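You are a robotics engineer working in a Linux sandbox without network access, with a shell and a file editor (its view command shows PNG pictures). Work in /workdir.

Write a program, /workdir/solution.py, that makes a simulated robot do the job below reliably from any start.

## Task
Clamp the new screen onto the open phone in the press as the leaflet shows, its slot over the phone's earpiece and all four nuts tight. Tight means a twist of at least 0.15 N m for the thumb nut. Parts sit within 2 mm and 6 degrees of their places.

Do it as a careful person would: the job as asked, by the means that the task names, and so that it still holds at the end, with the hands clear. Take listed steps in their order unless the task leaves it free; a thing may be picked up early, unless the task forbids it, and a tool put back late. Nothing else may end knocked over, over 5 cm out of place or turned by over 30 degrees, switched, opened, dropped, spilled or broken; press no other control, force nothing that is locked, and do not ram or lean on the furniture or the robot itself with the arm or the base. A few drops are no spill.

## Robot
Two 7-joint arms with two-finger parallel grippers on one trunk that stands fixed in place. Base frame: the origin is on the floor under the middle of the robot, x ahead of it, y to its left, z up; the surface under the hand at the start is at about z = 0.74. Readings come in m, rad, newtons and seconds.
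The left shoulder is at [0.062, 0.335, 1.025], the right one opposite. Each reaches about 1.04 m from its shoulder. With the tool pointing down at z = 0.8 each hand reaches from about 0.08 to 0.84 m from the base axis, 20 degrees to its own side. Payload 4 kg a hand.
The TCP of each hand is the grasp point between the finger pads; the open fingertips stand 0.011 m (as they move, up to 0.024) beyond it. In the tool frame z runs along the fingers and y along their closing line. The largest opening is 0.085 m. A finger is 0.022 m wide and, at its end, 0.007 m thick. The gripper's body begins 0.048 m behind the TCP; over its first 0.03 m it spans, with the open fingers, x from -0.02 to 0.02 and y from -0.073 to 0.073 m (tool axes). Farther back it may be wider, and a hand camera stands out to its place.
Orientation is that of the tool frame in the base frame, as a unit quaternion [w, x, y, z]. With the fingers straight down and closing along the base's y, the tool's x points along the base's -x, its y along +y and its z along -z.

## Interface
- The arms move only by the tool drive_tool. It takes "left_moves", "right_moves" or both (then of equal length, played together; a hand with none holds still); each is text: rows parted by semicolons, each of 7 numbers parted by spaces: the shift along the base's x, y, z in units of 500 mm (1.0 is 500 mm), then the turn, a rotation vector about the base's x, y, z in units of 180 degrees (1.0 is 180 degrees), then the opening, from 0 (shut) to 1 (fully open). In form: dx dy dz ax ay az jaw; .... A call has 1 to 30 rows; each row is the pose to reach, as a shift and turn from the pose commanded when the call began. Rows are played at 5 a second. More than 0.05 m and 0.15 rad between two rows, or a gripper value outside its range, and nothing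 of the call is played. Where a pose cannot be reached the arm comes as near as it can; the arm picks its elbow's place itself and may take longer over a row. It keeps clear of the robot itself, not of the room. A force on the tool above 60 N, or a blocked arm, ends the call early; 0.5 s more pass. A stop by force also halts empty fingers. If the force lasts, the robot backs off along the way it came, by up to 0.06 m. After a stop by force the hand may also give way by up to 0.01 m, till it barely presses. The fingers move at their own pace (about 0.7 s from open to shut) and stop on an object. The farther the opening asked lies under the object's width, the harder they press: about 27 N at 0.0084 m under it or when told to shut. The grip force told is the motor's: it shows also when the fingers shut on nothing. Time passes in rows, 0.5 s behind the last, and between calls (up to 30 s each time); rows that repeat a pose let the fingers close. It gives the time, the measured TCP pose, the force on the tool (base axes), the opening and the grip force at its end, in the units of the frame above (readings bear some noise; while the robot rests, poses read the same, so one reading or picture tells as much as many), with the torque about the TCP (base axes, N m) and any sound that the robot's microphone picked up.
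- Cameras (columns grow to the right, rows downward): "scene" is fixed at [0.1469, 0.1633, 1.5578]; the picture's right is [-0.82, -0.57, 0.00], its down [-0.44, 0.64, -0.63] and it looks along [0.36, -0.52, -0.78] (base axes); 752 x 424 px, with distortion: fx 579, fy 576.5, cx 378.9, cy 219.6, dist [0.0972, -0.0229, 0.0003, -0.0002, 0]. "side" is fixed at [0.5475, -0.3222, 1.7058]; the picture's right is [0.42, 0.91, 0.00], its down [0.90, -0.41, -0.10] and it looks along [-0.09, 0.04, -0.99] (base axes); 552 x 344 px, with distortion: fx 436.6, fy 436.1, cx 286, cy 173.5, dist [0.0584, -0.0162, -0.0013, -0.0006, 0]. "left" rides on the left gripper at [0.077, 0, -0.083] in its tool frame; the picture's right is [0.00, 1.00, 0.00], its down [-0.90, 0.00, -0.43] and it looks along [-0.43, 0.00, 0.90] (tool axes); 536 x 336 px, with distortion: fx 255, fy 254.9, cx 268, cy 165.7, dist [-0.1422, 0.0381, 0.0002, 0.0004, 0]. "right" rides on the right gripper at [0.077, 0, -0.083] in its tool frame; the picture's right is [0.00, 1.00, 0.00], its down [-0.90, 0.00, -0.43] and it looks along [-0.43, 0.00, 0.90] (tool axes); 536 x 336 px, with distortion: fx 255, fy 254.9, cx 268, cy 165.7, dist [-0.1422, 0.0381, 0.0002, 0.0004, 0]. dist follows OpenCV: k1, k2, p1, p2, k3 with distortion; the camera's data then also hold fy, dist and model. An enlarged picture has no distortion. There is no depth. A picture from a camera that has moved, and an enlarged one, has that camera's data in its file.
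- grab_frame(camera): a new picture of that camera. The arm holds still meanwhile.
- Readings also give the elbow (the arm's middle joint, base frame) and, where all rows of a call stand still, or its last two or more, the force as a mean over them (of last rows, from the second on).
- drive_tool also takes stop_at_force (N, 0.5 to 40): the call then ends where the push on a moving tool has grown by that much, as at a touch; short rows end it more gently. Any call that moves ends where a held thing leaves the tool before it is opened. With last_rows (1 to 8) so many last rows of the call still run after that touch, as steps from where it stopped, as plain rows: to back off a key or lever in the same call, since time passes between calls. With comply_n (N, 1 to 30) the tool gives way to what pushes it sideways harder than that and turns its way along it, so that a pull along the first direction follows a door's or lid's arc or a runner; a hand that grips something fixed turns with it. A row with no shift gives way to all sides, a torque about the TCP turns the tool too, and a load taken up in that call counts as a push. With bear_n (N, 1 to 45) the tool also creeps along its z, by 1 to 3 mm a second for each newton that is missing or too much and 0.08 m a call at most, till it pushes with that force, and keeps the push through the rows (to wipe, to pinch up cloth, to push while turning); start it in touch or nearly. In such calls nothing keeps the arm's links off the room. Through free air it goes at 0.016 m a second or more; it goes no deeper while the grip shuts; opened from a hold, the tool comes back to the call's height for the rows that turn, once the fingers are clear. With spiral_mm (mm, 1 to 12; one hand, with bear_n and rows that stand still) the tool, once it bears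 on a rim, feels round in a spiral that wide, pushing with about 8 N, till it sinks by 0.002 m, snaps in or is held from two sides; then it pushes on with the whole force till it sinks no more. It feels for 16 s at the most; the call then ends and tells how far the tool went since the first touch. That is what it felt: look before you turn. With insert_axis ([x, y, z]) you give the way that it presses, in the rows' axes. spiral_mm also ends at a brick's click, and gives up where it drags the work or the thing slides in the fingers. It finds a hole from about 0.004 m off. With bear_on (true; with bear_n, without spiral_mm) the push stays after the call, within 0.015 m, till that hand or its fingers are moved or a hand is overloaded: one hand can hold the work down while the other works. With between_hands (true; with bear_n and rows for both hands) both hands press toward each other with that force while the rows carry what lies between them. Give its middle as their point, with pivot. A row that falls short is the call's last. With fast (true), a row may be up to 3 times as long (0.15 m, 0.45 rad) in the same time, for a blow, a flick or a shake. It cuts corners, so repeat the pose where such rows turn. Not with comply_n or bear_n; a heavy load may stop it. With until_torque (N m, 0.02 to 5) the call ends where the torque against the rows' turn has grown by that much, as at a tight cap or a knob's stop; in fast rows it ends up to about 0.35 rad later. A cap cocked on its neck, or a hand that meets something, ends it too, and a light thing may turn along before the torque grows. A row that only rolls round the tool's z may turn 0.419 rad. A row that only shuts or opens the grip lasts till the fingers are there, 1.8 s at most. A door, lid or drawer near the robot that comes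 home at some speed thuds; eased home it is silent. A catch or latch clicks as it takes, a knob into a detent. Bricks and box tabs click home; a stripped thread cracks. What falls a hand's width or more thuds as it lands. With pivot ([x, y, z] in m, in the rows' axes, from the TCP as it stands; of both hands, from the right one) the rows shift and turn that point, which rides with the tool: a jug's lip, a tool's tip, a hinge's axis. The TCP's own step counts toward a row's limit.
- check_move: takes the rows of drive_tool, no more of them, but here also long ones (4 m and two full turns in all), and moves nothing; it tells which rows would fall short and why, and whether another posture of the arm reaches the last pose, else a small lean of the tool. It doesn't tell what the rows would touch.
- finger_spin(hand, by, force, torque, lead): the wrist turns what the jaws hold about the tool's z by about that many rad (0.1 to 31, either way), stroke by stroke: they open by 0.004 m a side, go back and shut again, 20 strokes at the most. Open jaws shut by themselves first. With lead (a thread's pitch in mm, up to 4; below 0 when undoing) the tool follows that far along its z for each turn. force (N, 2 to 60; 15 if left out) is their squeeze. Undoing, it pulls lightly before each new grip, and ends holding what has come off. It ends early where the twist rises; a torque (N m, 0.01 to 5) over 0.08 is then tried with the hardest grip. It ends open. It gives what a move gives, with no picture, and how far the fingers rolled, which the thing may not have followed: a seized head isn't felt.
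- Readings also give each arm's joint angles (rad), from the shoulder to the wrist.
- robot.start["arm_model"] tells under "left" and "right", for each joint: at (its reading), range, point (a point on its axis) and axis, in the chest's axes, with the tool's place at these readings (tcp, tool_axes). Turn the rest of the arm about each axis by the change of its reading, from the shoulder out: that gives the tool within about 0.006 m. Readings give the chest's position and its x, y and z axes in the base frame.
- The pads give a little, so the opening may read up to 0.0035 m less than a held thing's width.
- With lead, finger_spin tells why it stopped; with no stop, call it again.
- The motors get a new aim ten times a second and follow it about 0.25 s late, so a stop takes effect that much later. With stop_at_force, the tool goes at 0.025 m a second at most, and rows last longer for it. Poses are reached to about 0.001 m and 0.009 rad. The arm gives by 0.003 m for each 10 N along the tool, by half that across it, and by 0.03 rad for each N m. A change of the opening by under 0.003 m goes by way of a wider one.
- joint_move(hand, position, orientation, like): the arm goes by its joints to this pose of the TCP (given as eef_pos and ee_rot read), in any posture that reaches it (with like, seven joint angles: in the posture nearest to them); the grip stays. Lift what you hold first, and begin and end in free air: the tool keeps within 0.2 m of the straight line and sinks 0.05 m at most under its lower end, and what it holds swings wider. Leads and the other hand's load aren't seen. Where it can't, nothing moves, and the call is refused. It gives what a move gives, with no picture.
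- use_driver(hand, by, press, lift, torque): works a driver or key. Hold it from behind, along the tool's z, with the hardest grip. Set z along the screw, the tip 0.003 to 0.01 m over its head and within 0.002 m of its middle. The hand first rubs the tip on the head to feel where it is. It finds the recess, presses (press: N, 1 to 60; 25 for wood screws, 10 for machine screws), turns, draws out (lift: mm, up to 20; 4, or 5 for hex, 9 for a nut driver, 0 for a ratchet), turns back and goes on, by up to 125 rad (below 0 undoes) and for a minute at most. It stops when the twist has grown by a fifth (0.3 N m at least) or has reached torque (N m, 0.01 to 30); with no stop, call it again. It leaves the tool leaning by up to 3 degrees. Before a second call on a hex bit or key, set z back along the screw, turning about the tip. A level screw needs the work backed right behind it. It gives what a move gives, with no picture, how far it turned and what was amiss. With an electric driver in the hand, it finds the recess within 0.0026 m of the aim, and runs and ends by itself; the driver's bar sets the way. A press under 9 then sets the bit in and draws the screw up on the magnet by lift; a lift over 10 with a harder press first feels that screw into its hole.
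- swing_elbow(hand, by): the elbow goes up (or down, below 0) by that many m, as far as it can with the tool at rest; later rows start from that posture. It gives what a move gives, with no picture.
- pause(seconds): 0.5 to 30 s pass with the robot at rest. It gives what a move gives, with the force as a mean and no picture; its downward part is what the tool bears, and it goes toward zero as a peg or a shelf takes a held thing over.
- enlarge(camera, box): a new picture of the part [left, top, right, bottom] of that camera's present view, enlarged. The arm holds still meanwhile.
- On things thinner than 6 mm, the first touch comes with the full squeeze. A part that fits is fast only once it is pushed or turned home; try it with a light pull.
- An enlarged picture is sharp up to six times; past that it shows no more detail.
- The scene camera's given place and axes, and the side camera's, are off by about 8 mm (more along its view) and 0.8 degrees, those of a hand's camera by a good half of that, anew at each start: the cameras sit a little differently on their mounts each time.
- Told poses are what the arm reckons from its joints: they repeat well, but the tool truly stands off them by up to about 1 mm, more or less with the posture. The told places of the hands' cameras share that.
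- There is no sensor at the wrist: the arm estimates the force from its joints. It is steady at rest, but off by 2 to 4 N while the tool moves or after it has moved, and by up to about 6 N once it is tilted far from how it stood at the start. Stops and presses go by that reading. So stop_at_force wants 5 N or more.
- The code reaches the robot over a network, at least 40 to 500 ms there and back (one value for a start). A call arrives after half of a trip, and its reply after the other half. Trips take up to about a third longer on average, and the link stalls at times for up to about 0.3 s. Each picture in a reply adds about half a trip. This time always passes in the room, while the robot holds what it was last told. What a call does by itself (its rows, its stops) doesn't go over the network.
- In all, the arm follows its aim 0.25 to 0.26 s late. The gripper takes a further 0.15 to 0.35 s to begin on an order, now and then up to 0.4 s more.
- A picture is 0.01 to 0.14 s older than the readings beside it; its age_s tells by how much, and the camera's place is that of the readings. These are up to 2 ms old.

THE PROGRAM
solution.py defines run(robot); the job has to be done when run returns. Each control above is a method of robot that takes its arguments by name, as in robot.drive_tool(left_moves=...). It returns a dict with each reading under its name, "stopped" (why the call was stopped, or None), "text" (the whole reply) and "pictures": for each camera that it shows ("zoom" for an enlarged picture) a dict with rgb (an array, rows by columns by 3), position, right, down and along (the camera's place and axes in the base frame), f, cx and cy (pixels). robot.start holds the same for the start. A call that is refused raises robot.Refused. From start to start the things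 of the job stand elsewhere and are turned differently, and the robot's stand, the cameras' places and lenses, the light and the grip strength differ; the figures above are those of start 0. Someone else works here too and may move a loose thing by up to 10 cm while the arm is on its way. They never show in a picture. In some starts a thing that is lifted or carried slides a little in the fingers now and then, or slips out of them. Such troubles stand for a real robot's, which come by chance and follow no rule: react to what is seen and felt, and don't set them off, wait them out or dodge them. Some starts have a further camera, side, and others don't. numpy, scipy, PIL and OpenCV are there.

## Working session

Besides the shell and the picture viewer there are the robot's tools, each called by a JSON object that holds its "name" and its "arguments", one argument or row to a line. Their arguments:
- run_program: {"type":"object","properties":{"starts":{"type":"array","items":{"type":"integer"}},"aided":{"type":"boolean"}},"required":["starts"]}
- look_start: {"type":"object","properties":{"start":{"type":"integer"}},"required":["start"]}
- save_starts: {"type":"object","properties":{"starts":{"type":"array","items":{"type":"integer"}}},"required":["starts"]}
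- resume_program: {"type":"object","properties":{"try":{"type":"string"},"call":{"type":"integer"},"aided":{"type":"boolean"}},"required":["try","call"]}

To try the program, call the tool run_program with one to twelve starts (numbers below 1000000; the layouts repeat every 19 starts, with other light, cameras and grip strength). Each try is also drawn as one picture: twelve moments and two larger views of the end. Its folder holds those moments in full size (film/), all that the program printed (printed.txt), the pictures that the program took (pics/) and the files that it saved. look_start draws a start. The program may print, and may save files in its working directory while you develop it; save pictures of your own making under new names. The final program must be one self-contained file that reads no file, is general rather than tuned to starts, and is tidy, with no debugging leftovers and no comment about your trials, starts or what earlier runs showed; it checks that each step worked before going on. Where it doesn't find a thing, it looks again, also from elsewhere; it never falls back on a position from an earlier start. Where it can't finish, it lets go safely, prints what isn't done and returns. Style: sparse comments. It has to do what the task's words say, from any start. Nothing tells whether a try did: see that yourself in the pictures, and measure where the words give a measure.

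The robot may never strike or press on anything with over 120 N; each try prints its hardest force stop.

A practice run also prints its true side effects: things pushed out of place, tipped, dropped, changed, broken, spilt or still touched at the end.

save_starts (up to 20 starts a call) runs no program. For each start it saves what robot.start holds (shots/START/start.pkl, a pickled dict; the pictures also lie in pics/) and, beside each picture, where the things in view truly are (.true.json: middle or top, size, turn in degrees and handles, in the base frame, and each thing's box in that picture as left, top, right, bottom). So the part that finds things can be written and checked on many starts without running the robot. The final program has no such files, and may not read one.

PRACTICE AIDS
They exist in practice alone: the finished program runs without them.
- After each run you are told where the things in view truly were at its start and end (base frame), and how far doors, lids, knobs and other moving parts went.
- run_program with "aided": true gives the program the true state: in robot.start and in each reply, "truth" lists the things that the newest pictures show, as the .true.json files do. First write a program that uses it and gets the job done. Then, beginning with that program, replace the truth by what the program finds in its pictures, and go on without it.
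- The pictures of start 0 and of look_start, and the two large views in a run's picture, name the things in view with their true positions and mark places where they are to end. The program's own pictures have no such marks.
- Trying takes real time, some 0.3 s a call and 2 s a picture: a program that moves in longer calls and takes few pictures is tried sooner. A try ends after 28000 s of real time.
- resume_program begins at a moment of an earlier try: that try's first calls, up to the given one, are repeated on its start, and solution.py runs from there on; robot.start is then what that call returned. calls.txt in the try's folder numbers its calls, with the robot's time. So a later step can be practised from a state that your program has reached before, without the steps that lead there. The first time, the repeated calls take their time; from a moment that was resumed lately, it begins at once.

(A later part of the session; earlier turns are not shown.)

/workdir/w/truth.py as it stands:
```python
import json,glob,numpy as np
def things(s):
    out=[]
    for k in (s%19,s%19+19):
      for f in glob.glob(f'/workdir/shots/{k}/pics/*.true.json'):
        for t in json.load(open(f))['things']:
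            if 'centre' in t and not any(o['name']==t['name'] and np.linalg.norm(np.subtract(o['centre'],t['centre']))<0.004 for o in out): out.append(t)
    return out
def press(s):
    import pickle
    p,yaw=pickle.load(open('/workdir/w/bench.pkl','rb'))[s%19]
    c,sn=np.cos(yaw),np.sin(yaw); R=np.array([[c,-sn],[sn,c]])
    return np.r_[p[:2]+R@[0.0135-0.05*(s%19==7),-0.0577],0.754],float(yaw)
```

```bash
cd /workdir; ls; ls src w runs; wc -l src/*.py; cat src/a_base.py src/b_view.py
```

```text
pics
runs
shots
solution.py
src
start0
w
runs:
002_start9
003_start8
004_start9
005_start9
006_start9
007_start9
008_start9
009_start9
010_start9
011_start9
012_start28
012_start47
012_start9
013_start9
015_start0
015_start1
015_start10
015_start11
015_start12
015_start2
015_start3
015_start4
015_start5
015_start6
015_start7
015_start8

src:
a_base.py
b_view.py
c_models.py
d_find.py
e_arm.py
f_setup.py

w:
a.png
b.png
base0.py
base1.py
bench.pkl
dev.py
fitparts.py
fitpress.py
lib.py
mont.py
presspar.pkl
presspar2.pkl
sh.py
t1.py
t2.py
t3.py
truth.py
vis0.py
   79 src/a_base.py
   69 src/b_view.py
  177 src/c_models.py
   90 src/d_find.py
  204 src/e_arm.py
   93 src/f_setup.py
  712 total
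"""Clamp a new screen onto an open phone in a four-stud press, with one arm and its hand camera.

Poses are 4x4 matrices. The press frame lies on the plate's top, x toward the leaflet.
A part's frame lies in the middle of its underside, x along its length, toward the earpiece.
"""
import itertools

import cv2
import numpy as np
from scipy.ndimage import map_coordinates
from scipy.spatial.transform import Rotation

MM = 1e-3
TABLE = 0.74
PLATE_HEIGHT = 14 * MM
PLATE = np.array([77.7, 61.75]) * MM
STUD_X, STUD_Y, STUD_TOP = 34.2 * MM, 42.25 * MM, 34 * MM
MAX_OPENING = 0.085
REACH = 0.718
WRIST = 0.31
UP = np.array([0.0, 0.0, 1.0])


class Trouble(Exception):
    """A step that cannot be finished."""


def pose(p=(0, 0, 0), turn=(0, 0, 0)):
    T = np.eye(4)
    T[:3, :3] = cv2.Rodrigues(np.asarray(turn, float))[0]
    T[:3, 3] = p
    return T


def flat(x, y, z, yaw=0.0):
    return pose((x, y, z), (0, 0, yaw))


def inv(T):
    out = np.eye(4)
    out[:3, :3] = T[:3, :3].T
    out[:3, 3] = -T[:3, :3].T @ T[:3, 3]
    return out


def apply(T, P):
    return np.asarray(P) @ T[:3, :3].T + T[:3, 3]


def raised(T, dz):
    return pose((0, 0, dz)) @ T


def rotvec(R):
    return Rotation.from_matrix(R[:3, :3]).as_rotvec()


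def yaw_of(T):
    return np.arctan2(-T[0, 1], T[1, 1])


def tilt_of(T):
    return np.arccos(min(1.0, abs(T[2, 2])))


def unit(v):
    return v / (np.linalg.norm(v, axis=-1, keepdims=True) + 1e-12)


def ramp(x, low, high):
    return np.clip((x - low) / (high - low), 0, 1)


def fingertip(opening):
    """How far the fingertips stand beyond the TCP; they swing on parallel links."""
    return np.sqrt(0.05715 ** 2 - (0.03706 - (MAX_OPENING - opening) / 2) ** 2) - 0.0327


DOWN = pose(turn=(0, np.pi, 0))


class View:
    """A picture with its camera; tool is the TCP's pose if the camera rides on the hand."""

    def __init__(self, picture, tool=None, opening=None, mount=np.eye(4)):
        self.rgb = np.ascontiguousarray(picture["rgb"])
        self.size = np.array(self.rgb.shape[1::-1])
        u, _, vt = np.linalg.svd(np.array([picture[k] for k in ("right", "down", "along")], float).T)
        self.told = pose(picture["position"])
        self.told[:3, :3] = u @ vt
        self.T = self.told @ mount
        self.f = np.array([picture["f"], picture.get("fy", picture["f"])], float)
        self.c = np.array([picture["cx"], picture["cy"]], float) - 0.5
        self.dist = np.array(picture.get("dist", np.zeros(5)), float)
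        self.free = np.ones(self.rgb.shape[:2], np.uint8)
        self.tool = tool
        if tool is not None:
            self.hide_fingers(opening)

    def hide_fingers(self, opening):
        half, tip = opening / 2, fingertip(opening)
        pad = [(0.0115, half - 0.0005, tip), (0.0115, half + 0.008, tip), (0.0115, half + 0.014, tip - 0.012),
               (0.0115, half - 0.0005, tip - 0.038), (0.0115, half + 0.014, tip - 0.038)]
        link = [(0.019, half + 0.004, tip - 0.03), (0.016, half + 0.027, tip - 0.03), (0.02, 0.075, -0.05),
                (0.02, half - 0.004, tip - 0.045), (0.02, 0.0, -0.047)]
        for side, corners in itertools.product((-1, 1), (pad, link)):
            P = np.vstack([np.array(corners) * [sx, side, 1] for sx in (-1, 1)])
            uv = np.round(self.project(apply(self.tool, P))).astype(np.int32)
            cv2.fillConvexPoly(self.free, cv2.convexHull(uv), 0)

    def project(self, P):
        v = (np.asarray(P) - self.T[:3, 3]) @ self.T[:3, :3]
        xy = v[..., :2] / np.maximum(v[..., 2:], 1e-3)
        if self.dist.any():
            x, y = xy[..., 0], xy[..., 1]
            k1, k2, p1, p2 = self.dist[:4]
            r2 = np.minimum(x * x + y * y, 3.0)
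            k = 1 + k1 * r2 + k2 * r2 * r2
            xy = np.stack([x * k + 2 * p1 * x * y + p2 * (r2 + 2 * x * x),
                           y * k + p1 * (r2 + 2 * y * y) + 2 * p2 * x * y], -1)
        return np.clip(xy * self.f + self.c, -1e4, 1e4)

    def sees(self, uv, border=2):
        inside = ((uv >= border) & (uv < self.size - 1 - border)).all(-1)
        at = np.clip(np.round(uv), 0, self.size - 1).astype(int)
        return inside & (self.free[at[..., 1], at[..., 0]] > 0)

    def scale(self, point):
        """Pixels per metre at a point."""
        return self.f[0] / np.linalg.norm(point - self.T[:3, 3])

    def along_ray(self, point, z):
        eye = self.T[:3, 3]
        return eye + (point - eye) * (z - eye[2]) / (point[2] - eye[2])


class Map:
    """A view laid flat on the xy plane of a frame; rows run along x, columns along y."""

    def __init__(self, view, frame, low, high, cell):
        self.view, self.frame, self.low, self.cell = view, frame, np.array(low), cell
        x, y = np.meshgrid(np.arange(low[0], high[0], cell), np.arange(low[1], high[1], cell), indexing="ij")
        self.points = apply(frame, np.stack([x, y, 0 * x], -1))
        uv = view.project(self.points).astype(np.float32)
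        blur = max(0.3, 0.4 * cell * view.scale(self.points.mean((0, 1))))
        smooth = cv2.GaussianBlur(view.rgb.astype(np.float32), (0, 0), blur)
        self.seen = view.sees(uv)
        self.rgb = cv2.remap(smooth, uv[..., 0], uv[..., 1], cv2.INTER_LINEAR) * self.seen[..., None]
```

```bash
cd /workdir; cat src/c_models.py src/d_find.py
```

```text
def colours(rgb):
    """Soft colour classes, each from 0 to 1."""
    h, s, v = cv2.split(cv2.cvtColor(rgb.astype(np.float32) / 255, cv2.COLOR_RGB2HSV))

    def hue(middle, width):
        return ramp(np.abs((h - middle + 180) % 360 - 180), width + 5, width)

    blue = hue(197, 17) * ramp(s, 0.3, 0.45)
    level = np.median(v[blue > 0.5]) if (blue > 0.5).sum() > 200 else np.percentile(v, 75) + 1e-3
    lit = ramp(v, 0.03, 0.08)
    return {"blue": blue,
            "orange": hue(22, 8) * ramp(s, 0.35, 0.55) * lit,
            "red": hue(-4, 15) * ramp(s, 0.25, 0.4) * lit,
            "green": hue(150, 22) * ramp(s, 0.15, 0.3) * lit,
            "gold": hue(45, 13) * np.maximum(ramp(s, 0.42, 0.6), ramp(v / level, 1.4, 1.6)) * lit,
            "dark": ramp(v / level, 0.8, 0.45) * lit,
            "pale": ramp(s, 0.4, 0.25) * ramp(v / level, 0.6, 1.0)}


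def box(x, y, x0, x1, y0, y1, radius=0.0):
    """Signed distance to a rounded rectangle."""
    qx = np.abs(x - (x0 + x1) / 2) - (x1 - x0) / 2 + radius
    qy = np.abs(y - (y0 + y1) / 2) - (y1 - y0) / 2 + radius
    return np.hypot(np.maximum(qx, 0), np.maximum(qy, 0)) + np.minimum(np.maximum(qx, qy), 0) - radius


def band(distance, low, high):
    return (distance > low) & (distance < high)


# Edge samples are rows of: point (mm), tangent, outward direction, the normals of the two faces
# that meet there, and the colour change to expect on the way out (zero for any change).
BRIGHTER, DARKER, ANY = (0.34, 0.33, 0.33), (-0.34, -0.33, -0.33), (0, 0, 0)
REDDER, GREENER, LESS_RED, LESS_ORANGE = (1, 0, 0), (0, 1, 0), (-0.8, 0.4, 0.4), (-0.7, 0, 0.7)


def samples(point, tangent, out, face_a, face_b, change):
    columns = [np.broadcast_to(np.array(c, float), (len(point), 3)) for c in (point, tangent, out, face_a, face_b, change)]
    return np.stack(columns, 1)


def contour(x0, x1, y0, y1, radius=2.0, step=2.5):
    """Points and outward normals around a rounded rectangle."""
    middle, core = np.array([x0 + x1, y0 + y1]) / 2, np.array([x1 - x0, y1 - y0]) / 2 - radius
    points, normals = [], []
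    for axis, side in itertools.product((0, 1), (-1, 1)):
        normal, along = side * np.eye(2)[axis], np.eye(2)[1 - axis]
        count = int(2 * core[1 - axis] / step)
        for t in (np.arange(count) + 0.5) / max(count, 1) * 2 - 1:
            points.append(middle + normal * (core[axis] + radius) + along * t * core[1 - axis])
            normals.append(normal)
    count = 4 * int(np.pi / 2 * radius / step + 0.2)
    for angle in (np.arange(count) + 0.5) / max(count, 1) * 2 * np.pi:
        normal = np.array([np.cos(angle), np.sin(angle)])
        points.append(middle + np.sign(normal) * core + radius * normal)
        normals.append(normal)
    return np.array(points), np.array(normals)


def ring(x, y, radius, step):
    return contour(x - radius, x + radius, y - radius, y + radius, radius, step)


def printed(outline, z, change):
    """An edge in a top face."""
    point, out = np.c_[outline[0], np.full(len(outline[0]), z)], np.c_[outline[1], np.zeros(len(outline[1]))]
    return samples(point, np.cross(UP, out), out, UP, -UP, change)


def rim(outline, z, face, change):
    """An edge between a wall and the top (face 1) or the underside (face -1)."""
    edges = printed(outline, z, change)
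    edges[:, 3], edges[:, 4] = face * UP, edges[:, 2]
    return edges


def guide_edges():
    profile = np.array([(0, 0), (5, 0), (5, 8.55), (1.8, 8.55), (0, 7.05)])
    rows = []
    for inner, low, high, axes in ((29.55, 48.65, 61.65, [0, 1, 2]), (61.7, 16.5, 29.5, [1, 0, 2])):
        corners = np.c_[np.zeros(5), profile + (inner, 0)]
        sides = np.roll(corners, -1, 0) - corners
        faces = unit(np.cross(sides, (1, 0, 0)))
        block = []
        for i, corner in enumerate(corners):
            along = corner + np.outer(np.linspace(low + 2, high - 2, 8), (1, 0, 0))
            block.append(samples(along, (1, 0, 0), faces[i - 1] + faces[i], faces[i - 1], faces[i], BRIGHTER))
            for x, end in ((low, (-1, 0, 0)), (high, (1, 0, 0))):
                across = corner + (x, 0, 0) + np.outer((0.3, 0.5, 0.7), sides[i])
                if np.linalg.norm(sides[i]) > 3:
                    block.append(samples(across, unit(sides[i]), faces[i] + end, faces[i], end, BRIGHTER))
        for sx, sy in itertools.product((-1, 1), (-1, 1)):
            mirrored = np.vstack(block)
            mirrored[:, :5] = mirrored[:, :5][..., axes] * (sx, sy, 1)
            rows.append(mirrored)
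    return np.vstack(rows)


class Kind:
    """A kind of thing: its size and face height in mm, its edges, and its colour pattern from above.

    pattern(x, y) lists (colour, where it is, where it is not); period is its symmetry about z.
    """

    def __init__(self, name, size, face, period, edges, pattern):
        self.name, self.size, self.face, self.period = name, np.array(size) * MM, face * MM, period
        self.edges, self.pattern = np.vstack(edges), pattern
        self.edges[:, 0] *= MM


def press_pattern(x, y):
    plate = box(x, y, -77.7, 77.7, -61.75, 61.75, 6)
    guides = np.minimum(box(abs(x), abs(y), 48.6, 61.6, 29.5, 34.5), box(abs(x), abs(y), 61.7, 66.7, 16.5, 29.5))
    return [("blue", band(plate, 5, 13), band(plate, -20, -1)), ("dark", guides < 1, band(guides, 5, 12))]


def pad_pattern(x, y):
    body = box(x, y, -61, 61, -29, 29, 7.7)
    return [("orange", band(body, -12, 0), band(body, 0, 8))]


BATTERY, SHIELD, CHIP = (-40.8, 16.7, -17.7, 22.06), (24.9, 44.4, -0.16, 20.0), (26.35, 40.76, -19.84, -3.26)
BOARDS = (-55.1, -44.3, -22.1, 22.1), (20.35, 55.2, -23.2, 23.2)
DISPLAY, SLOT = (-48.2, 45.8, -24.4, 24.4), (51.4, 53.4, -7.3, 7.3)


def phone_pattern(x, y):
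    battery, shield, chip = (box(x, y, *b) < 0 for b in (BATTERY, SHIELD, CHIP))
    boards = ((box(x, y, *BOARDS[0]) < 0) | (box(x, y, *BOARDS[1]) < 0)) & ~shield & ~chip
    body = box(x, y, -61, 61, -29, 29, 7)
    return [("green", boards, battery | shield | band(body, -3, 4)), ("dark", battery | chip, shield | band(body, -4, 0))]


def screen_pattern(x, y):
    display = box(x, y, *DISPLAY)
    bezel = (box(x, y, -59.65, 59.65, -27.5, 27.5, 6) < 0) & (display > 0)
    return [("dark", band(display, -8, 0), bezel), ("pale", bezel, band(display, -8, 0))]


def bar_pattern(x, y):
    body = np.minimum(box(x, y, -33, 33, -9, 9), np.hypot(abs(x) - 42.2, y) - 10.6)
    return [("red", body < 0, band(body, 1, 8))]


def nut_pattern(x, y):
    r = np.hypot(x, y)
    return [("gold", band(r, 4.5, 11.5), band(r, 14, 20) | (r < 2.5))]


def bar_edges():
    rows = []
    for side in (-1, 1):
        points, normals = ring(side * 42.2, 0, 10.6, 1.5)
        outer = side * normals[:, 0] > -0.5
        flank = np.c_[np.linspace(-30, 30, 24), np.full(24, side * 9.0)], np.tile((0.0, side), (24, 1))
        for outline in ((points[outer], normals[outer]), flank):
            rows += [rim(outline, 12, 1, LESS_RED), rim(outline, 0, -1, LESS_RED)]
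        rows.append(printed(ring(side * 42.2, 0, 3.4, 1.0), 12, REDDER))
    return rows


PRESS = Kind("press", (155.4, 123.5, 0), 4, np.pi,
             [guide_edges(), rim(contour(-77.7, 77.7, -61.75, 61.75, 5.8, 4), 0, 1, (-1, 0, 0))], press_pattern)
PAD = Kind("pad", (122, 58, 4), 4, np.pi,
           [rim(contour(-61, 61, -29, 29, 7.7), z, face, LESS_ORANGE) for z, face in ((4, 1), (0, -1))], pad_pattern)
PHONE = Kind("phone", (122, 58, 8.7), 7.2, 2 * np.pi,
             [printed(contour(*b), 7.2, change) for b, change in
              ((BATTERY, BRIGHTER), (SHIELD, DARKER), (CHIP, GREENER), (BOARDS[0], REDDER), (BOARDS[1], REDDER))],
             phone_pattern)
SCREEN = Kind("screen", (119.3, 55, 2.3), 2.3, 2 * np.pi,
              [printed(outline, 2.3, BRIGHTER) for outline in
               (contour(*DISPLAY, 1.0), contour(*SLOT, 1.0, 0.6), ring(52.4, -14.5, 2.1, 0.7))], screen_pattern)
BAR = Kind("bar", (105.6, 21.2, 12), 12, np.pi, bar_edges(), bar_pattern)
NUT = Kind("nut", (24.6, 24.6, 13), 13, 0,
           [printed(ring(0, 0, 12.2, 0.75), 13, ANY), printed(ring(0, 0, 3.3, 0.5), 13, REDDER)], nut_pattern)


def match(chart, kind, yaws=None, count=1):
    """The best places of a kind's pattern in a map, as (score, pose of its face)."""
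    if not hasattr(chart, "classes"):
        chart.classes = {k: c.astype(np.float32) for k, c in colours(chart.rgb).items()}
    if yaws is None or not kind.period:
        yaws = np.arange(0, kind.period or 1e-3, np.radians(5))
    n = int((np.hypot(*kind.size[:2]) / 2 + 10 * MM) / chart.cell)
    u, v = np.mgrid[-n:n + 1, -n:n + 1] * chart.cell / MM
    best = np.full(chart.seen.shape, -1.0, np.float32)
    turned = np.zeros_like(best)
    for yaw in yaws:
        c, s = np.cos(yaw), np.sin(yaw)
        layers = kind.pattern(c * u + s * v, c * v - s * u)
        score = sum(cv2.filter2D(chart.classes[name], -1, (on / on.sum() - off / off.sum()).astype(np.float32),
                                 borderType=cv2.BORDER_CONSTANT) for name, on, off in layers) / len(layers)
        turned[score > best] = yaw
        best = np.maximum(best, score)
    peaks = []
    for _ in range(count):
        i, j = np.unravel_index(best.argmax(), best.shape)
        x, y = chart.low + chart.cell * np.array([i, j])
        peaks.append((float(best[i, j]), chart.frame @ flat(x, y, 0, turned[i, j])))
        cv2.circle(best, (int(j), int(i)), int(0.8 * kind.size[1] / chart.cell), -1.0, -1)
    return peaks


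def find_edges(view, kind, T, span):
    """Looks across each visible model edge. Gives the points, what was found, the normals and which are real."""
    edges = kind.edges
    toward = apply(inv(T), view.T[:3, 3]) - edges[:, 0]
    edges = edges[((edges[:, 3] * toward).sum(1) > 0) != ((edges[:, 4] * toward).sum(1) > 0)]
    edges = edges[view.sees(view.project(apply(T, edges[:, 0])), 3)]
    point, change = edges[:, 0], edges[:, 5]
    uv, ahead, out = (view.project(apply(T, point + 1e-4 * d)) for d in (0, edges[:, 1], edges[:, 2]))
    normal = unit(ahead - uv)[:, ::-1] * (1, -1)
    normal *= np.sign(((out - uv) * normal).sum(1, keepdims=True))
    scale = view.scale(T[:3, 3])
    stride = max(0.5, 0.1 * MM * scale)
    n = int(max(1.5, span * scale) / stride) + 2
    offsets = np.arange(-n, n + 1) * stride
    if not hasattr(view, "smooth"):
        view.smooth = cv2.split(cv2.GaussianBlur(view.rgb.astype(np.float32), (0, 0), 1.4 * stride))
    at = uv[:, None] + offsets[:, None] * normal[:, None]
    profile = np.stack([map_coordinates(c, [at[..., 1], at[..., 0]], order=1, mode="nearest") for c in view.smooth], -1)
    step = profile[:, 2:] - profile[:, :-2]
    response = np.where(change.any(1, keepdims=True), (step * change[:, None]).sum(2), np.linalg.norm(step, axis=2) / 1.7)
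    k, rows = response[:, 1:-1].argmax(1) + 1, np.arange(len(point))
    before, peak, after = response[rows, k - 1], response[rows, k], response[rows, k + 1]
    shift = offsets[k + 1] + 0.5 * stride * (before - after) / np.minimum(before - 2 * peak + after, -1e-6)
    return point, uv + shift[:, None] * normal, normal, (peak > 3.5) & (peak >= before) & (peak >= after)


def fit(kind, views, T, slack, spans=(2.5, 1.5, 0.8, 0.6), mount=None, seen=None):
    """Fits a kind's edges to views, starting from T, which is trusted to slack (mm and degrees, own axes).

    With a mount, the camera's seat on the hand is fitted too; seen then tells where each view
    alone shows the thing. Gives the pose, the share of edges that agree with it, and the mount.
    """
    sigma = np.r_[np.array(slack[:3]) * MM, np.radians(slack[3:])]
    if mount is not None:
        sigma = np.r_[sigma, [6 * MM] * 3, [0.012] * 3]

    def state(x):
        seat = None if mount is None else mount @ pose(x[6:9], x[9:])
        for view in views if mount is not None else ():
            view.T = view.told @ seat
        return T @ pose(x[:3], x[3:6]), seat

    def residuals(x):
        now = state(x)[0]
        return np.concatenate([((view.project(apply(now, p[ok])) - uv[ok]) * normal[ok]).sum(1) / pixel
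                               for view, pixel, (p, uv, normal, ok) in zip(views, pixels, found)])

    x = np.zeros(len(sigma))
    pixels = [max(1.0, 0.25 * MM * view.scale(T[:3, 3])) for view in views]
    for span in spans:
        found = [find_edges(view, kind, P, span * MM) for view, P in zip(views, seen or [state(x)[0]] * len(views))]
        seen = None
        if sum(f[3].sum() for f in found) < 15:
            return T, 0.0, mount
        for _ in range(3):
            r = residuals(x)
            J = np.stack([(residuals(x + d) - r) / 1e-6 for d in 1e-6 * np.eye(len(x))], 1) * sigma
            weight = 1 / (1 + (r / max(0.3, 3 * np.median(np.abs(r)))) ** 2)
            x -= sigma * np.linalg.solve(J.T @ (J * weight[:, None]) + np.eye(len(x)), J.T @ (weight * r) + x / sigma)
    agree = (np.abs(residuals(x)) < 1.0).sum()
    total = max(sum(len(f[0]) for f in found), 0.25 * len(kind.edges))
    return state(x)[0], agree / total, state(x)[1]
```

```bash
cd /workdir; cat src/e_arm.py src/f_setup.py; cat w/dev.py; cat w/lib.py; tail -40 solution.py
```

```text
def hand_hull(opening):
    """Outer points of the hand, its camera and the wrist, in the tool frame."""
    half, tip = opening / 2, fingertip(opening)
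    points = [(0.011, half + 0.008, tip), (-0.011, half + 0.008, tip), (0.017, half + 0.028, tip - 0.035),
              (-0.017, half + 0.028, tip - 0.035), (0.02, 0.06 + 0.3 * half, -0.06), (-0.02, 0.06 + 0.3 * half, -0.06),
              (0.105, 0.02, -0.078), (0.075, 0.02, -0.066), (0.092, 0.047, -0.122), (-0.06, 0.022, -0.075)]
    return np.vstack([np.array(points) * (1, side, 1) for side in (-1, 1)])


class Bench:
    """The press, the wall on its right, the leaflet leaning behind it and the box to the left of that."""

    def __init__(self, frame):
        self.frame = frame
        self.wall, self.leaflet, self.left = -0.243, 0.115, 0.255

    def at(self, x, y, z, yaw=0.0):
        return self.frame @ flat(x, y, z, yaw)

    def height(self, T):
        return T[2, 3] - self.frame[2, 3]

    def clearance(self, points):
        x, y, z = apply(inv(self.frame), points).T
        z = z + PLATE_HEIGHT
        leaflet = 0.777 * (self.leaflet - x) + 0.63 * z
        crate = np.max([self.leaflet - 0.01 - x, self.left + 0.015 - y, z - 0.08], axis=0)
        return np.min([y - self.wall, leaflet, crate], axis=0)


class Arm:
    def __init__(self, robot, side):
        start = robot.start
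        self.robot, self.side, self.reply = robot, side, start
        self.model = {k: np.array(v) for k, v in start["arm_model"][side].items()}
        self.chest = pose(start["chest position"])
        self.chest[:3, :3] = np.array(start["chest axes"]).T
        self.shoulder = apply(self.chest, self.model["point"][1])
        self.aim, self.jaw = self.tool, min(self.opening, MAX_OPENING)
        self.lens = View(start["pictures"][side])
        self.camera, self.mount = inv(self.tool) @ self.lens.told, np.eye(4)
        self.bench = None

    def read(self, name):
        return np.array(self.reply[self.side + "_" + name])

    @property
    def tool(self):
        return pose(self.read("eef_pos"), Rotation.from_quat(np.roll(self.read("ee_rot"), -1)).as_rotvec())

    @property
    def opening(self):
        return float(self.read("opening"))

    def heading(self, point):
        return np.arctan2(*(point - self.shoulder)[1::-1])

    def stretch(self, T):
        return np.linalg.norm(apply(T, (0, 0, -WRIST)) - self.shoulder)

    def forward(self, joints):
        """The tool's pose, and each joint's point and axis."""
        T, points, axes = self.chest, [], []
        for point, axis, angle in zip(self.model["point"], unit(self.model["axis"]), joints - self.model["at"]):
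            points.append(apply(T, point))
            axes.append(T[:3, :3] @ axis)
            T = T @ pose(point, axis * angle) @ pose(-point)
        tool = pose(self.model["tcp"])
        tool[:3, :3] = self.model["tool_axes"].T
        return T @ tool, np.array(points), np.array(axes)

    def solve(self, T, swing):
        """Joint angles for T with the elbow up, and swung inward by that angle."""
        sign = np.sign(self.model["axis"][0][2])
        heading = self.heading(apply(T, (0, 0, -WRIST))) - yaw_of(self.chest)
        roll = (yaw_of(T) - yaw_of(self.chest) - heading) % (2 * np.pi) - np.pi
        joints = np.array([sign * heading + swing, 0.7, swing, 1.4, 0, 1.0, sign * roll])
        for _ in range(40):
            now, points, axes = self.forward(joints)
            error = np.r_[T[:3, 3] - now[:3, 3], 0.3 * rotvec(T @ inv(now))]
            if np.abs(error).max() < 1e-4:
                joints[6] = (joints[6] + np.pi) % (2 * np.pi) - np.pi
                return joints
            J = np.r_[np.cross(axes, now[:3, 3] - points).T, 0.3 * axes.T] * (np.arange(7) != 2)
            change = J.T @ np.linalg.solve(J @ J.T + 1e-5 * np.eye(6), error)
            joints += change * min(1, 0.3 / np.abs(change).max())
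            joints[3] = max(joints[3], 0.05)
        return None

    def clearance(self, joints):
        """Room between the bench's surroundings and the hand, the wrist and the elbow."""
        if self.bench is None:
            return 1.0
        tool, points, _ = self.forward(joints)
        hand = self.bench.clearance(apply(tool, hand_hull(self.jaw))).min()
        links = apply(inv(self.bench.frame), points[[3, 5]])[:, 1] - self.bench.wall - (0.11, 0.06)
        return min(hand, links.min())

    def posture(self, T, swings=(0.3, 0.6, 0.9, 0.0, 1.2)):
        """Joint angles for T within the joints' ranges and with the elbow off the wall, or None."""
        if self.stretch(T) > REACH + 0.008:
            return None
        low, high = self.model["range"].T
        for swing in swings:
            joints = self.solve(T, swing)
            if joints is None or (joints < low + 0.12).any() or (joints > high - 0.12).any():
                continue
            elbow = self.forward(joints)[1][3]
            if self.bench is None or apply(inv(self.bench.frame), elbow)[1] > self.bench.wall + 0.13:
                return joints
        return None

    def within_reach(self, T, pivot):
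        """T, leaning about the pivot toward the shoulder as far as the arm needs."""
        axis = unit(np.cross(UP, self.shoulder - pivot))
        for lean in np.radians(np.arange(0, 46, 3)):
            leaning = pose(pivot, axis * lean) @ pose(-pivot) @ T
            if self.stretch(leaning) < REACH - 0.005:
                break
        return leaning

    def path_is_clear(self, start, end):
        path = [start + (end - start) * t for t in np.linspace(0, 1, 13)]
        room = [self.clearance(joints) for joints in path]
        height = [self.forward(joints)[0][2, 3] for joints in path]
        return (min(room) > min(room[0], room[-1], 0.012) - 0.002
                and min(height) > min(height[0], height[-1], TABLE + 0.12) - 0.005)

    def travel(self, T):
        """Goes by the joints, by way of the open space before the press where the direct way is tight."""
        routes = [[T]]
        if self.bench is not None:
            hub = self.bench.at(-0.08, 0.0, 0.11)[:3, 3]
            first, last = (pose(hub, rotvec(R)) for R in (self.aim, T))
            routes += [[last, T], [first, T], [first, last, T]]
        plans = [(route, [self.posture(P) for P in route]) for route in routes]
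        plans = [(route, postures) for route, postures in plans if all(q is not None for q in postures)]
        if not plans:
            raise Trouble("a pose is out of the arm's reach")
        route, postures = next((plan for plan in plans if all(
            self.path_is_clear(a, b) for a, b in zip([self.read("joint angles")] + plan[1], plan[1]))), plans[-1])
        for P, joints in zip(route, postures):
            rotation = np.roll(Rotation.from_matrix(P[:3, :3]).as_quat(), 1)
            self.reply = self.robot.joint_move(hand=self.side, position=P[:3, 3].tolist(),
                                               orientation=rotation.tolist(), like=joints.tolist())
            self.aim = self.tool if self.reply["stopped"] else P
            if self.reply["stopped"]:
                return False
        return True

    def drive(self, poses, **options):
        """Plays one row for each pose. False if the call was stopped."""
        start = self.aim
        rows = [np.r_[(P[:3, 3] - start[:3, 3]) / 0.5, rotvec(P @ inv(start)) / np.pi, self.jaw / MAX_OPENING]
                for P in poses]
        text = ";".join(" ".join("%.6f" % value for value in row) for row in rows)
        self.reply = self.robot.drive_tool(**{self.side + "_moves": text}, **options)
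        stop = self.reply["stopped"] or ""
        self.aim = self.tool if stop or "bear_n" in options else poses[-1]
        if "row's line" in stop:
            way = unit(poses[-1][:3, 3] - start[:3, 3])
            self.aim = pose(start[:3, 3] + way * (way @ (self.tool - start)[:3, 3]), rotvec(poses[-1]))
        return not stop

    def go(self, T, step=0.02, hold=0, **options):
        shift, turn = (T - self.aim)[:3, 3], rotvec(T @ inv(self.aim))
        count = int(np.clip(np.ceil(max(np.linalg.norm(shift) / step, np.linalg.norm(turn) / 0.1)), 1, 30 - hold))
        base = pose(turn=rotvec(self.aim))
        poses = [pose(self.aim[:3, 3] + shift * t, turn * t) @ base for t in np.arange(1, count + 1) / count]
        return self.drive(poses + [T] * hold, **options)

    def set_jaw(self, opening, hold=1):
        self.jaw = float(np.clip(opening, 0, MAX_OPENING))
        return self.go(self.aim, hold=hold)

    def settle(self, T, arm_length=0.0, tolerance=0.5 * MM):
        """Goes to T, and approaches it anew while the joints' play leaves the tool too far off."""
        done = self.go(T, hold=1)
        for angle in (0, 3, 1.5, 4.5, 0.7):
            error = np.linalg.norm((self.tool - T)[:2, 3]) + arm_length * abs(rotvec(self.tool @ inv(T))[2])
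            if not done or error < tolerance:
                break
            aside = pose(T[:3, 3] + np.array([np.cos(angle), np.sin(angle), 2]) * 2 * MM, (0, 0, 0.03 * np.cos(angle)))
            done = self.drive([aside @ pose(turn=rotvec(T))] * 2 + [T] * 2)
        return done

    def feel_down(self, distance, force=6.0, step=1.2 * MM):
        """Lowers the tool until it touches. True if it did."""
        return not self.go(raised(self.aim, -distance), step, stop_at_force=force)

    def look(self, points=None):
        """The hand camera's picture, enlarged to take in the points."""
        if points is None:
            picture = self.robot.grab_frame(camera=self.side)["pictures"][self.side]
        else:
            self.lens.T = self.tool @ self.camera @ self.mount
            uv, size = self.lens.project(points), self.lens.size
            half = size / 2 * np.clip(((np.ptp(uv, axis=0) + 16) / size).max(), 0.2, 0.98)
            middle = np.clip((uv.min(0) + uv.max(0)) / 2, half, size - half)
            corners = [int(v) for v in np.r_[middle - half, middle + half]]
            picture = self.robot.enlarge(camera=self.side, box=corners)["pictures"]["zoom"]
        return View(picture, self.tool, self.opening, self.mount)


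def corners(kind, T, margin=0.0):
    half = kind.size / 2 + margin
    return apply(T, [(x * half[0], y * half[1], z * kind.size[2]) for x in (-1, 1) for y in (-1, 1) for z in (0, 1)])


def spot_press(view, middle=(0.5, 0.0), span=(0.7, 0.95), cell=3 * MM):
    """The press in a view, facing away from the robot, with its score."""
    chart = Map(view, flat(0, 0, TABLE + PLATE_HEIGHT + PRESS.face), np.subtract(middle, span), np.add(middle, span), cell)
    score, T = match(chart, PRESS)[0]
    return score, raised(T, -PRESS.face) @ flat(0, 0, 0, np.pi * (T[:2, 0] @ T[:2, 3] < 0))


def find_press(robot, arms):
    """Looks in the start's pictures first, then from other places with each hand."""
    by_side = {arm.side: arm for arm in arms}
    views = [View(picture, by_side[name].tool, by_side[name].opening) if name in by_side else View(picture)
             for name, picture in robot.start["pictures"].items()]
    score, T = max((spot_press(view) for view in views), key=lambda found: found[0])
    for (x, y), arm in itertools.product(((0.4, 0.25), (0.55, 0.3), (0.4, 0.08), (0.3, 0.3)), arms):
        if score > 0.55:
            break
        arm.go(pose((x, y * np.sign(arm.shoulder[1]), 1.1)) @ pose(turn=rotvec(arm.aim)), 0.04)
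        views = [arm.look(), View(robot.grab_frame(camera="scene")["pictures"]["scene"])]
        score, T = max((spot_press(view) for view in views), key=lambda found: found[0])
    if score <= 0.55:
        raise Trouble("the press is nowhere to be seen")
    return T


def park(idle, working, bench):
    """Draws the idle hand back to its own shoulder if it is near the other arm's way."""
    zone = [bench.at(x, y, 0)[:2, 3] for x in (-0.2, 0.1) for y in (-0.17, 0.05, 0.27)]
    way = np.vstack([np.linspace(working.shoulder[:2], point, 12) for point in zone])
    place = np.array([0.27, 1.02 * idle.shoulder[1], max(1.08, idle.tool[2, 3])])
    room, room_there = (np.linalg.norm(way - point[:2], axis=1).min() for point in (idle.tool[:3, 3], place))
    if room > min(0.4, room_there) or bench.clearance([place])[0] < 0.14 and room > 0.2:
        return
    yaw = yaw_of(idle.tool) + idle.heading(place) - idle.heading(idle.tool[:3, 3])
    if not idle.travel(flat(*place, yaw) @ DOWN):
        raise Trouble("the idle arm is blocked")


def calibrate(arm, bench):
    """Finds the press and the camera's true seat together, from a touch and views all around."""
    middle = bench.frame[:3, 3]
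    heading = arm.heading(middle)
    side = np.sign((yaw_of(arm.tool) - heading + np.pi) % (2 * np.pi) - np.pi) or 1.0
    arm.jaw = MAX_OPENING
    views, seen = [], []
    for height, turn in ((0.17, 0.7), (0.085, 1.5), (0.085, 3.1), (0.085, 4.7)):
        x, y, z = bench.frame[:3, 3]
        T = flat(x, y, z + height, heading + side * turn) @ DOWN
        if not arm.travel(arm.within_reach(T, T[:3, 3])):
            raise Trouble("the arm is blocked on its way to the press")
        views.append(arm.look(corners(PRESS, bench.frame, 0.0 if seen else 0.04)))
        score, T = spot_press(views[-1], (x, y), (0.17, 0.17), 1.5 * MM)
        T, agree, _ = fit(PRESS, views[-1:], T, (5, 5, 8, 1.5, 1.5, 4), (4, 3, 2, 1))
        print("press view", round(score, 2), round(agree, 2), show(T))
        if score < 0.4:
            views.pop()
            continue
        seen.append(T)
        bench.frame = flat(*np.mean(seen, 0)[:2, 3], z, yaw_of(T))
    if len(views) < 3:
        raise Trouble("the press is not seen well enough")
    arm.travel(bench.at(0, 0, 0.06, np.pi) @ DOWN)
    arm.set_jaw(0.02)
    arm.go(bench.at(0, 0, 0.012 + fingertip(0.02), np.pi) @ DOWN)
    if not arm.feel_down(0.024):
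        raise Trouble("the press's plate is not where it was seen")
    bench.frame[2, 3] = arm.tool[2, 3] - fingertip(arm.opening)
    arm.jaw = 0.03
    arm.go(bench.at(0, 0, 0.075, np.pi) @ DOWN)
    arm.set_jaw(MAX_OPENING)
    bench.frame, agree, arm.mount = fit(PRESS, views, bench.frame, (10, 10, 0.1, 0.05, 0.05, 3), (1.5, 1.5, 1, 0.7, 0.6),
                                        np.eye(4), seen)
    print("press", round(agree, 2), show(bench.frame), "mount", show(arm.mount))
    if agree < 0.4:
        raise Trouble("the press is not seen well enough")


def gaze(arm, point, distance, yaw):
    """Brings the hand camera to look at a point from that far, turned as near to yaw as there is room."""
    for turn in (0, 0.6, -0.6, 1.3, -1.3, 2.0, -2.0):
        T = flat(0, 0, 0, yaw + turn) @ DOWN
        T[:3, 3] = point - apply(T @ arm.camera, (0, -0.12 * distance, distance))
        T = arm.within_reach(T, point)
        joints = arm.posture(T)
        if joints is not None and arm.clearance(joints) > 0.01:
            return arm.travel(T)
    return False


def show(T): return '(%.1f %.1f %.1f | %.1f %.1f %.1f)'%(*(T[:3,3]*1000),*np.degrees(Rotation.from_matrix(T[:3,:3]).as_euler('xyz')))
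import sys,pickle,glob,json,time,os; sys.path.insert(0,'/workdir/w')
exec(''.join(open(f).read() for f in sorted(glob.glob('/workdir/src/[a-z]_*.py'))))
from truth import *
from mont import mont
np.set_printoptions(precision=2,suppress=True,linewidth=200)
def toolof(r,h):
    q=r[h+'_ee_rot']; return pose(r[h+'_eef_pos'],Rotation.from_quat([*q[1:],q[0]]).as_rotvec())
def overlay(view,kind,T,k=2,im=None):
    if im is None: im=cv2.resize(view.rgb[:,:,::-1],None,fx=k,fy=k,interpolation=cv2.INTER_CUBIC)
    p,uv,n,ok=find_edges(view,kind,T,0.6*MM); q=view.project(apply(T,p)); r=np.abs(((q-uv)*n).sum(1))/max(1,0.25*MM*view.scale(T[:3,3]))
    for u,o in zip(q,ok&(r<1)): cv2.circle(im,tuple(np.round(((u+.5)*k-.5)*16).astype(int)),14,(0,255,0) if o else (255,0,255),-1,cv2.LINE_AA,4)
    return im
def show(T): return '(%.1f %.1f %.1f | %.1f %.1f %.1f)'%(*(T[:3,3]*1000),*np.degrees(Rotation.from_matrix(T[:3,:3]).as_euler('xyz')))
    if not arm.feel_down(0.024):
        raise Trouble("the press's plate is not where it was seen")
    bench.frame[2, 3] = arm.tool[2, 3] - fingertip(arm.opening)
    arm.jaw = 0.03
    arm.go(bench.at(0, 0, 0.075, np.pi) @ DOWN)
    arm.set_jaw(MAX_OPENING)
    bench.frame, agree, arm.mount = fit(PRESS, views, bench.frame, (10, 10, 0.1, 0.05, 0.05, 3), (1.5, 1.5, 1, 0.7, 0.6),
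                                        np.eye(4), seen)
    print("press", round(agree, 2), show(bench.frame), "mount", show(arm.mount))
    if agree < 0.4:
        raise Trouble("the press is not seen well enough")


def gaze(arm, point, distance, yaw):
    """Brings the hand camera to look at a point from that far, turned as near to yaw as there is room."""
    for turn in (0, 0.6, -0.6, 1.3, -1.3, 2.0, -2.0):
        T = flat(0, 0, 0, yaw + turn) @ DOWN
        T[:3, 3] = point - apply(T @ arm.camera, (0, -0.12 * distance, distance))
        T = arm.within_reach(T, point)
        joints = arm.posture(T)
        if joints is not None and arm.clearance(joints) > 0.01:
            return arm.travel(T)
    return False


def show(T): return '(%.1f %.1f %.1f | %.1f %.1f %.1f)'%(*(T[:3,3]*1000),*np.degrees(Rotation.from_matrix(T[:3,:3]).as_euler('xyz')))
import pickle
def run(robot):
    arms = [Arm(robot, side) for side in ("left", "right")]
    bench = Bench(find_press(robot, arms))
    arm, idle = sorted(arms, key=lambda a: np.linalg.norm(a.shoulder - bench.at(0, 0.02, 0)[:3, 3]))
    print(arm.side, show(bench.frame))
    park(idle, arm, bench)
    arm.bench = bench
    calibrate(arm, bench)
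    V=[]
    for x, y in ((0.0, -0.04), (-0.12, -0.04), (-0.12, 0.16), (0.0, 0.16)):
        ok=gaze(arm, bench.at(x, y, 0)[:3, 3], 0.29, yaw_of(bench.frame) + np.pi)
        v=arm.look(); V.append(v); print(ok,show(arm.tool),arm.read('joint angles'),arm.reply['t'])
    pickle.dump((bench.frame,arm.mount,[v.__dict__ for v in V]),open('survey.pkl','wb'))
```

```bash
cd /workdir; ls runs/015_start4 runs/015_start4/film; cat runs/015_start4/printed.txt; cat runs/015_start4/calls.txt; cat runs/015_start5/printed.txt; cat runs/015_start5/calls.txt; cat w/truth.py; cat w/mont.py
```

```text
runs/015_start4:
calls.txt
film
film.png
pics
printed.txt
solution.py

runs/015_start4/film:
00_0s.png
01_0s.png
02_0s.png
03_7s.png
04_7s.png
05_7s.png
06_7s.png
07_7s.png
08_7s.png
09_10s.png
10_10s.png
11_10s.png
right (643.0 -236.0 754.0 | 0.0 0.0 0.0)
Traceback (most recent call last):
  File "solution.py", line 724, in run
    calibrate(arm, bench)
    ~~~~~~~~~^^^^^^^^^^^^
  File "solution.py", line 675, in calibrate
    raise Trouble("the arm is blocked on its way to the press")
<run_path>.Trouble: the arm is blocked on its way to the press
1 7.0 s joint_move
2 10.3 s joint_move
right (664.0 -254.0 754.0 | 0.0 0.0 0.0)
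Traceback (most recent call last):
  File "solution.py", line 724, in run
    calibrate(arm, bench)
    ~~~~~~~~~^^^^^^^^^^^^
  File "solution.py", line 675, in calibrate
    raise Trouble("the arm is blocked on its way to the press")
<run_path>.Trouble: the arm is blocked on its way to the press
1 7.8 s joint_move
import json,glob,numpy as np
def things(s):
    out=[]
    for k in (s%19,s%19+19):
      for f in glob.glob(f'/workdir/shots/{k}/pics/*.true.json'):
        for t in json.load(open(f))['things']:
            if 'centre' in t and not any(o['name']==t['name'] and np.linalg.norm(np.subtract(o['centre'],t['centre']))<0.004 for o in out): out.append(t)
    return out
def press(s):
    import pickle
    p,yaw=pickle.load(open('/workdir/w/bench.pkl','rb'))[s%19]
    c,sn=np.cos(yaw),np.sin(yaw); R=np.array([[c,-sn],[sn,c]])
    return np.r_[p[:2]+R@[0.0135-0.05*(s%19==7),-0.0577],0.754],float(yaw)
import sys, cv2, numpy as np
def mont(files, cols, out, scale=1.0, labels=None):
    ims=[cv2.imread(f) if isinstance(f,str) else f for f in files]
    ims=[cv2.resize(i,None,fx=scale,fy=scale,interpolation=cv2.INTER_AREA if scale<1 else cv2.INTER_CUBIC) for i in ims]
    h=max(i.shape[0] for i in ims); w=max(i.shape[1] for i in ims)
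    rows=(len(ims)+cols-1)//cols
    M=np.zeros((rows*h,cols*w,3),np.uint8)
    for k,i in enumerate(ims):
        r,c=divmod(k,cols); M[r*h:r*h+i.shape[0],c*w:c*w+i.shape[1]]=i
        t=labels[k] if labels else (files[k][-28:] if isinstance(files[k],str) else str(k))
        cv2.putText(M,t,(c*w+3,r*h+14),cv2.FONT_HERSHEY_SIMPLEX,0.45,(255,0,255),1)
    cv2.imwrite(out,M)
if __name__=='__main__':
    mont(sys.argv[4:],int(sys.argv[2]),sys.argv[1],float(sys.argv[3]))
```

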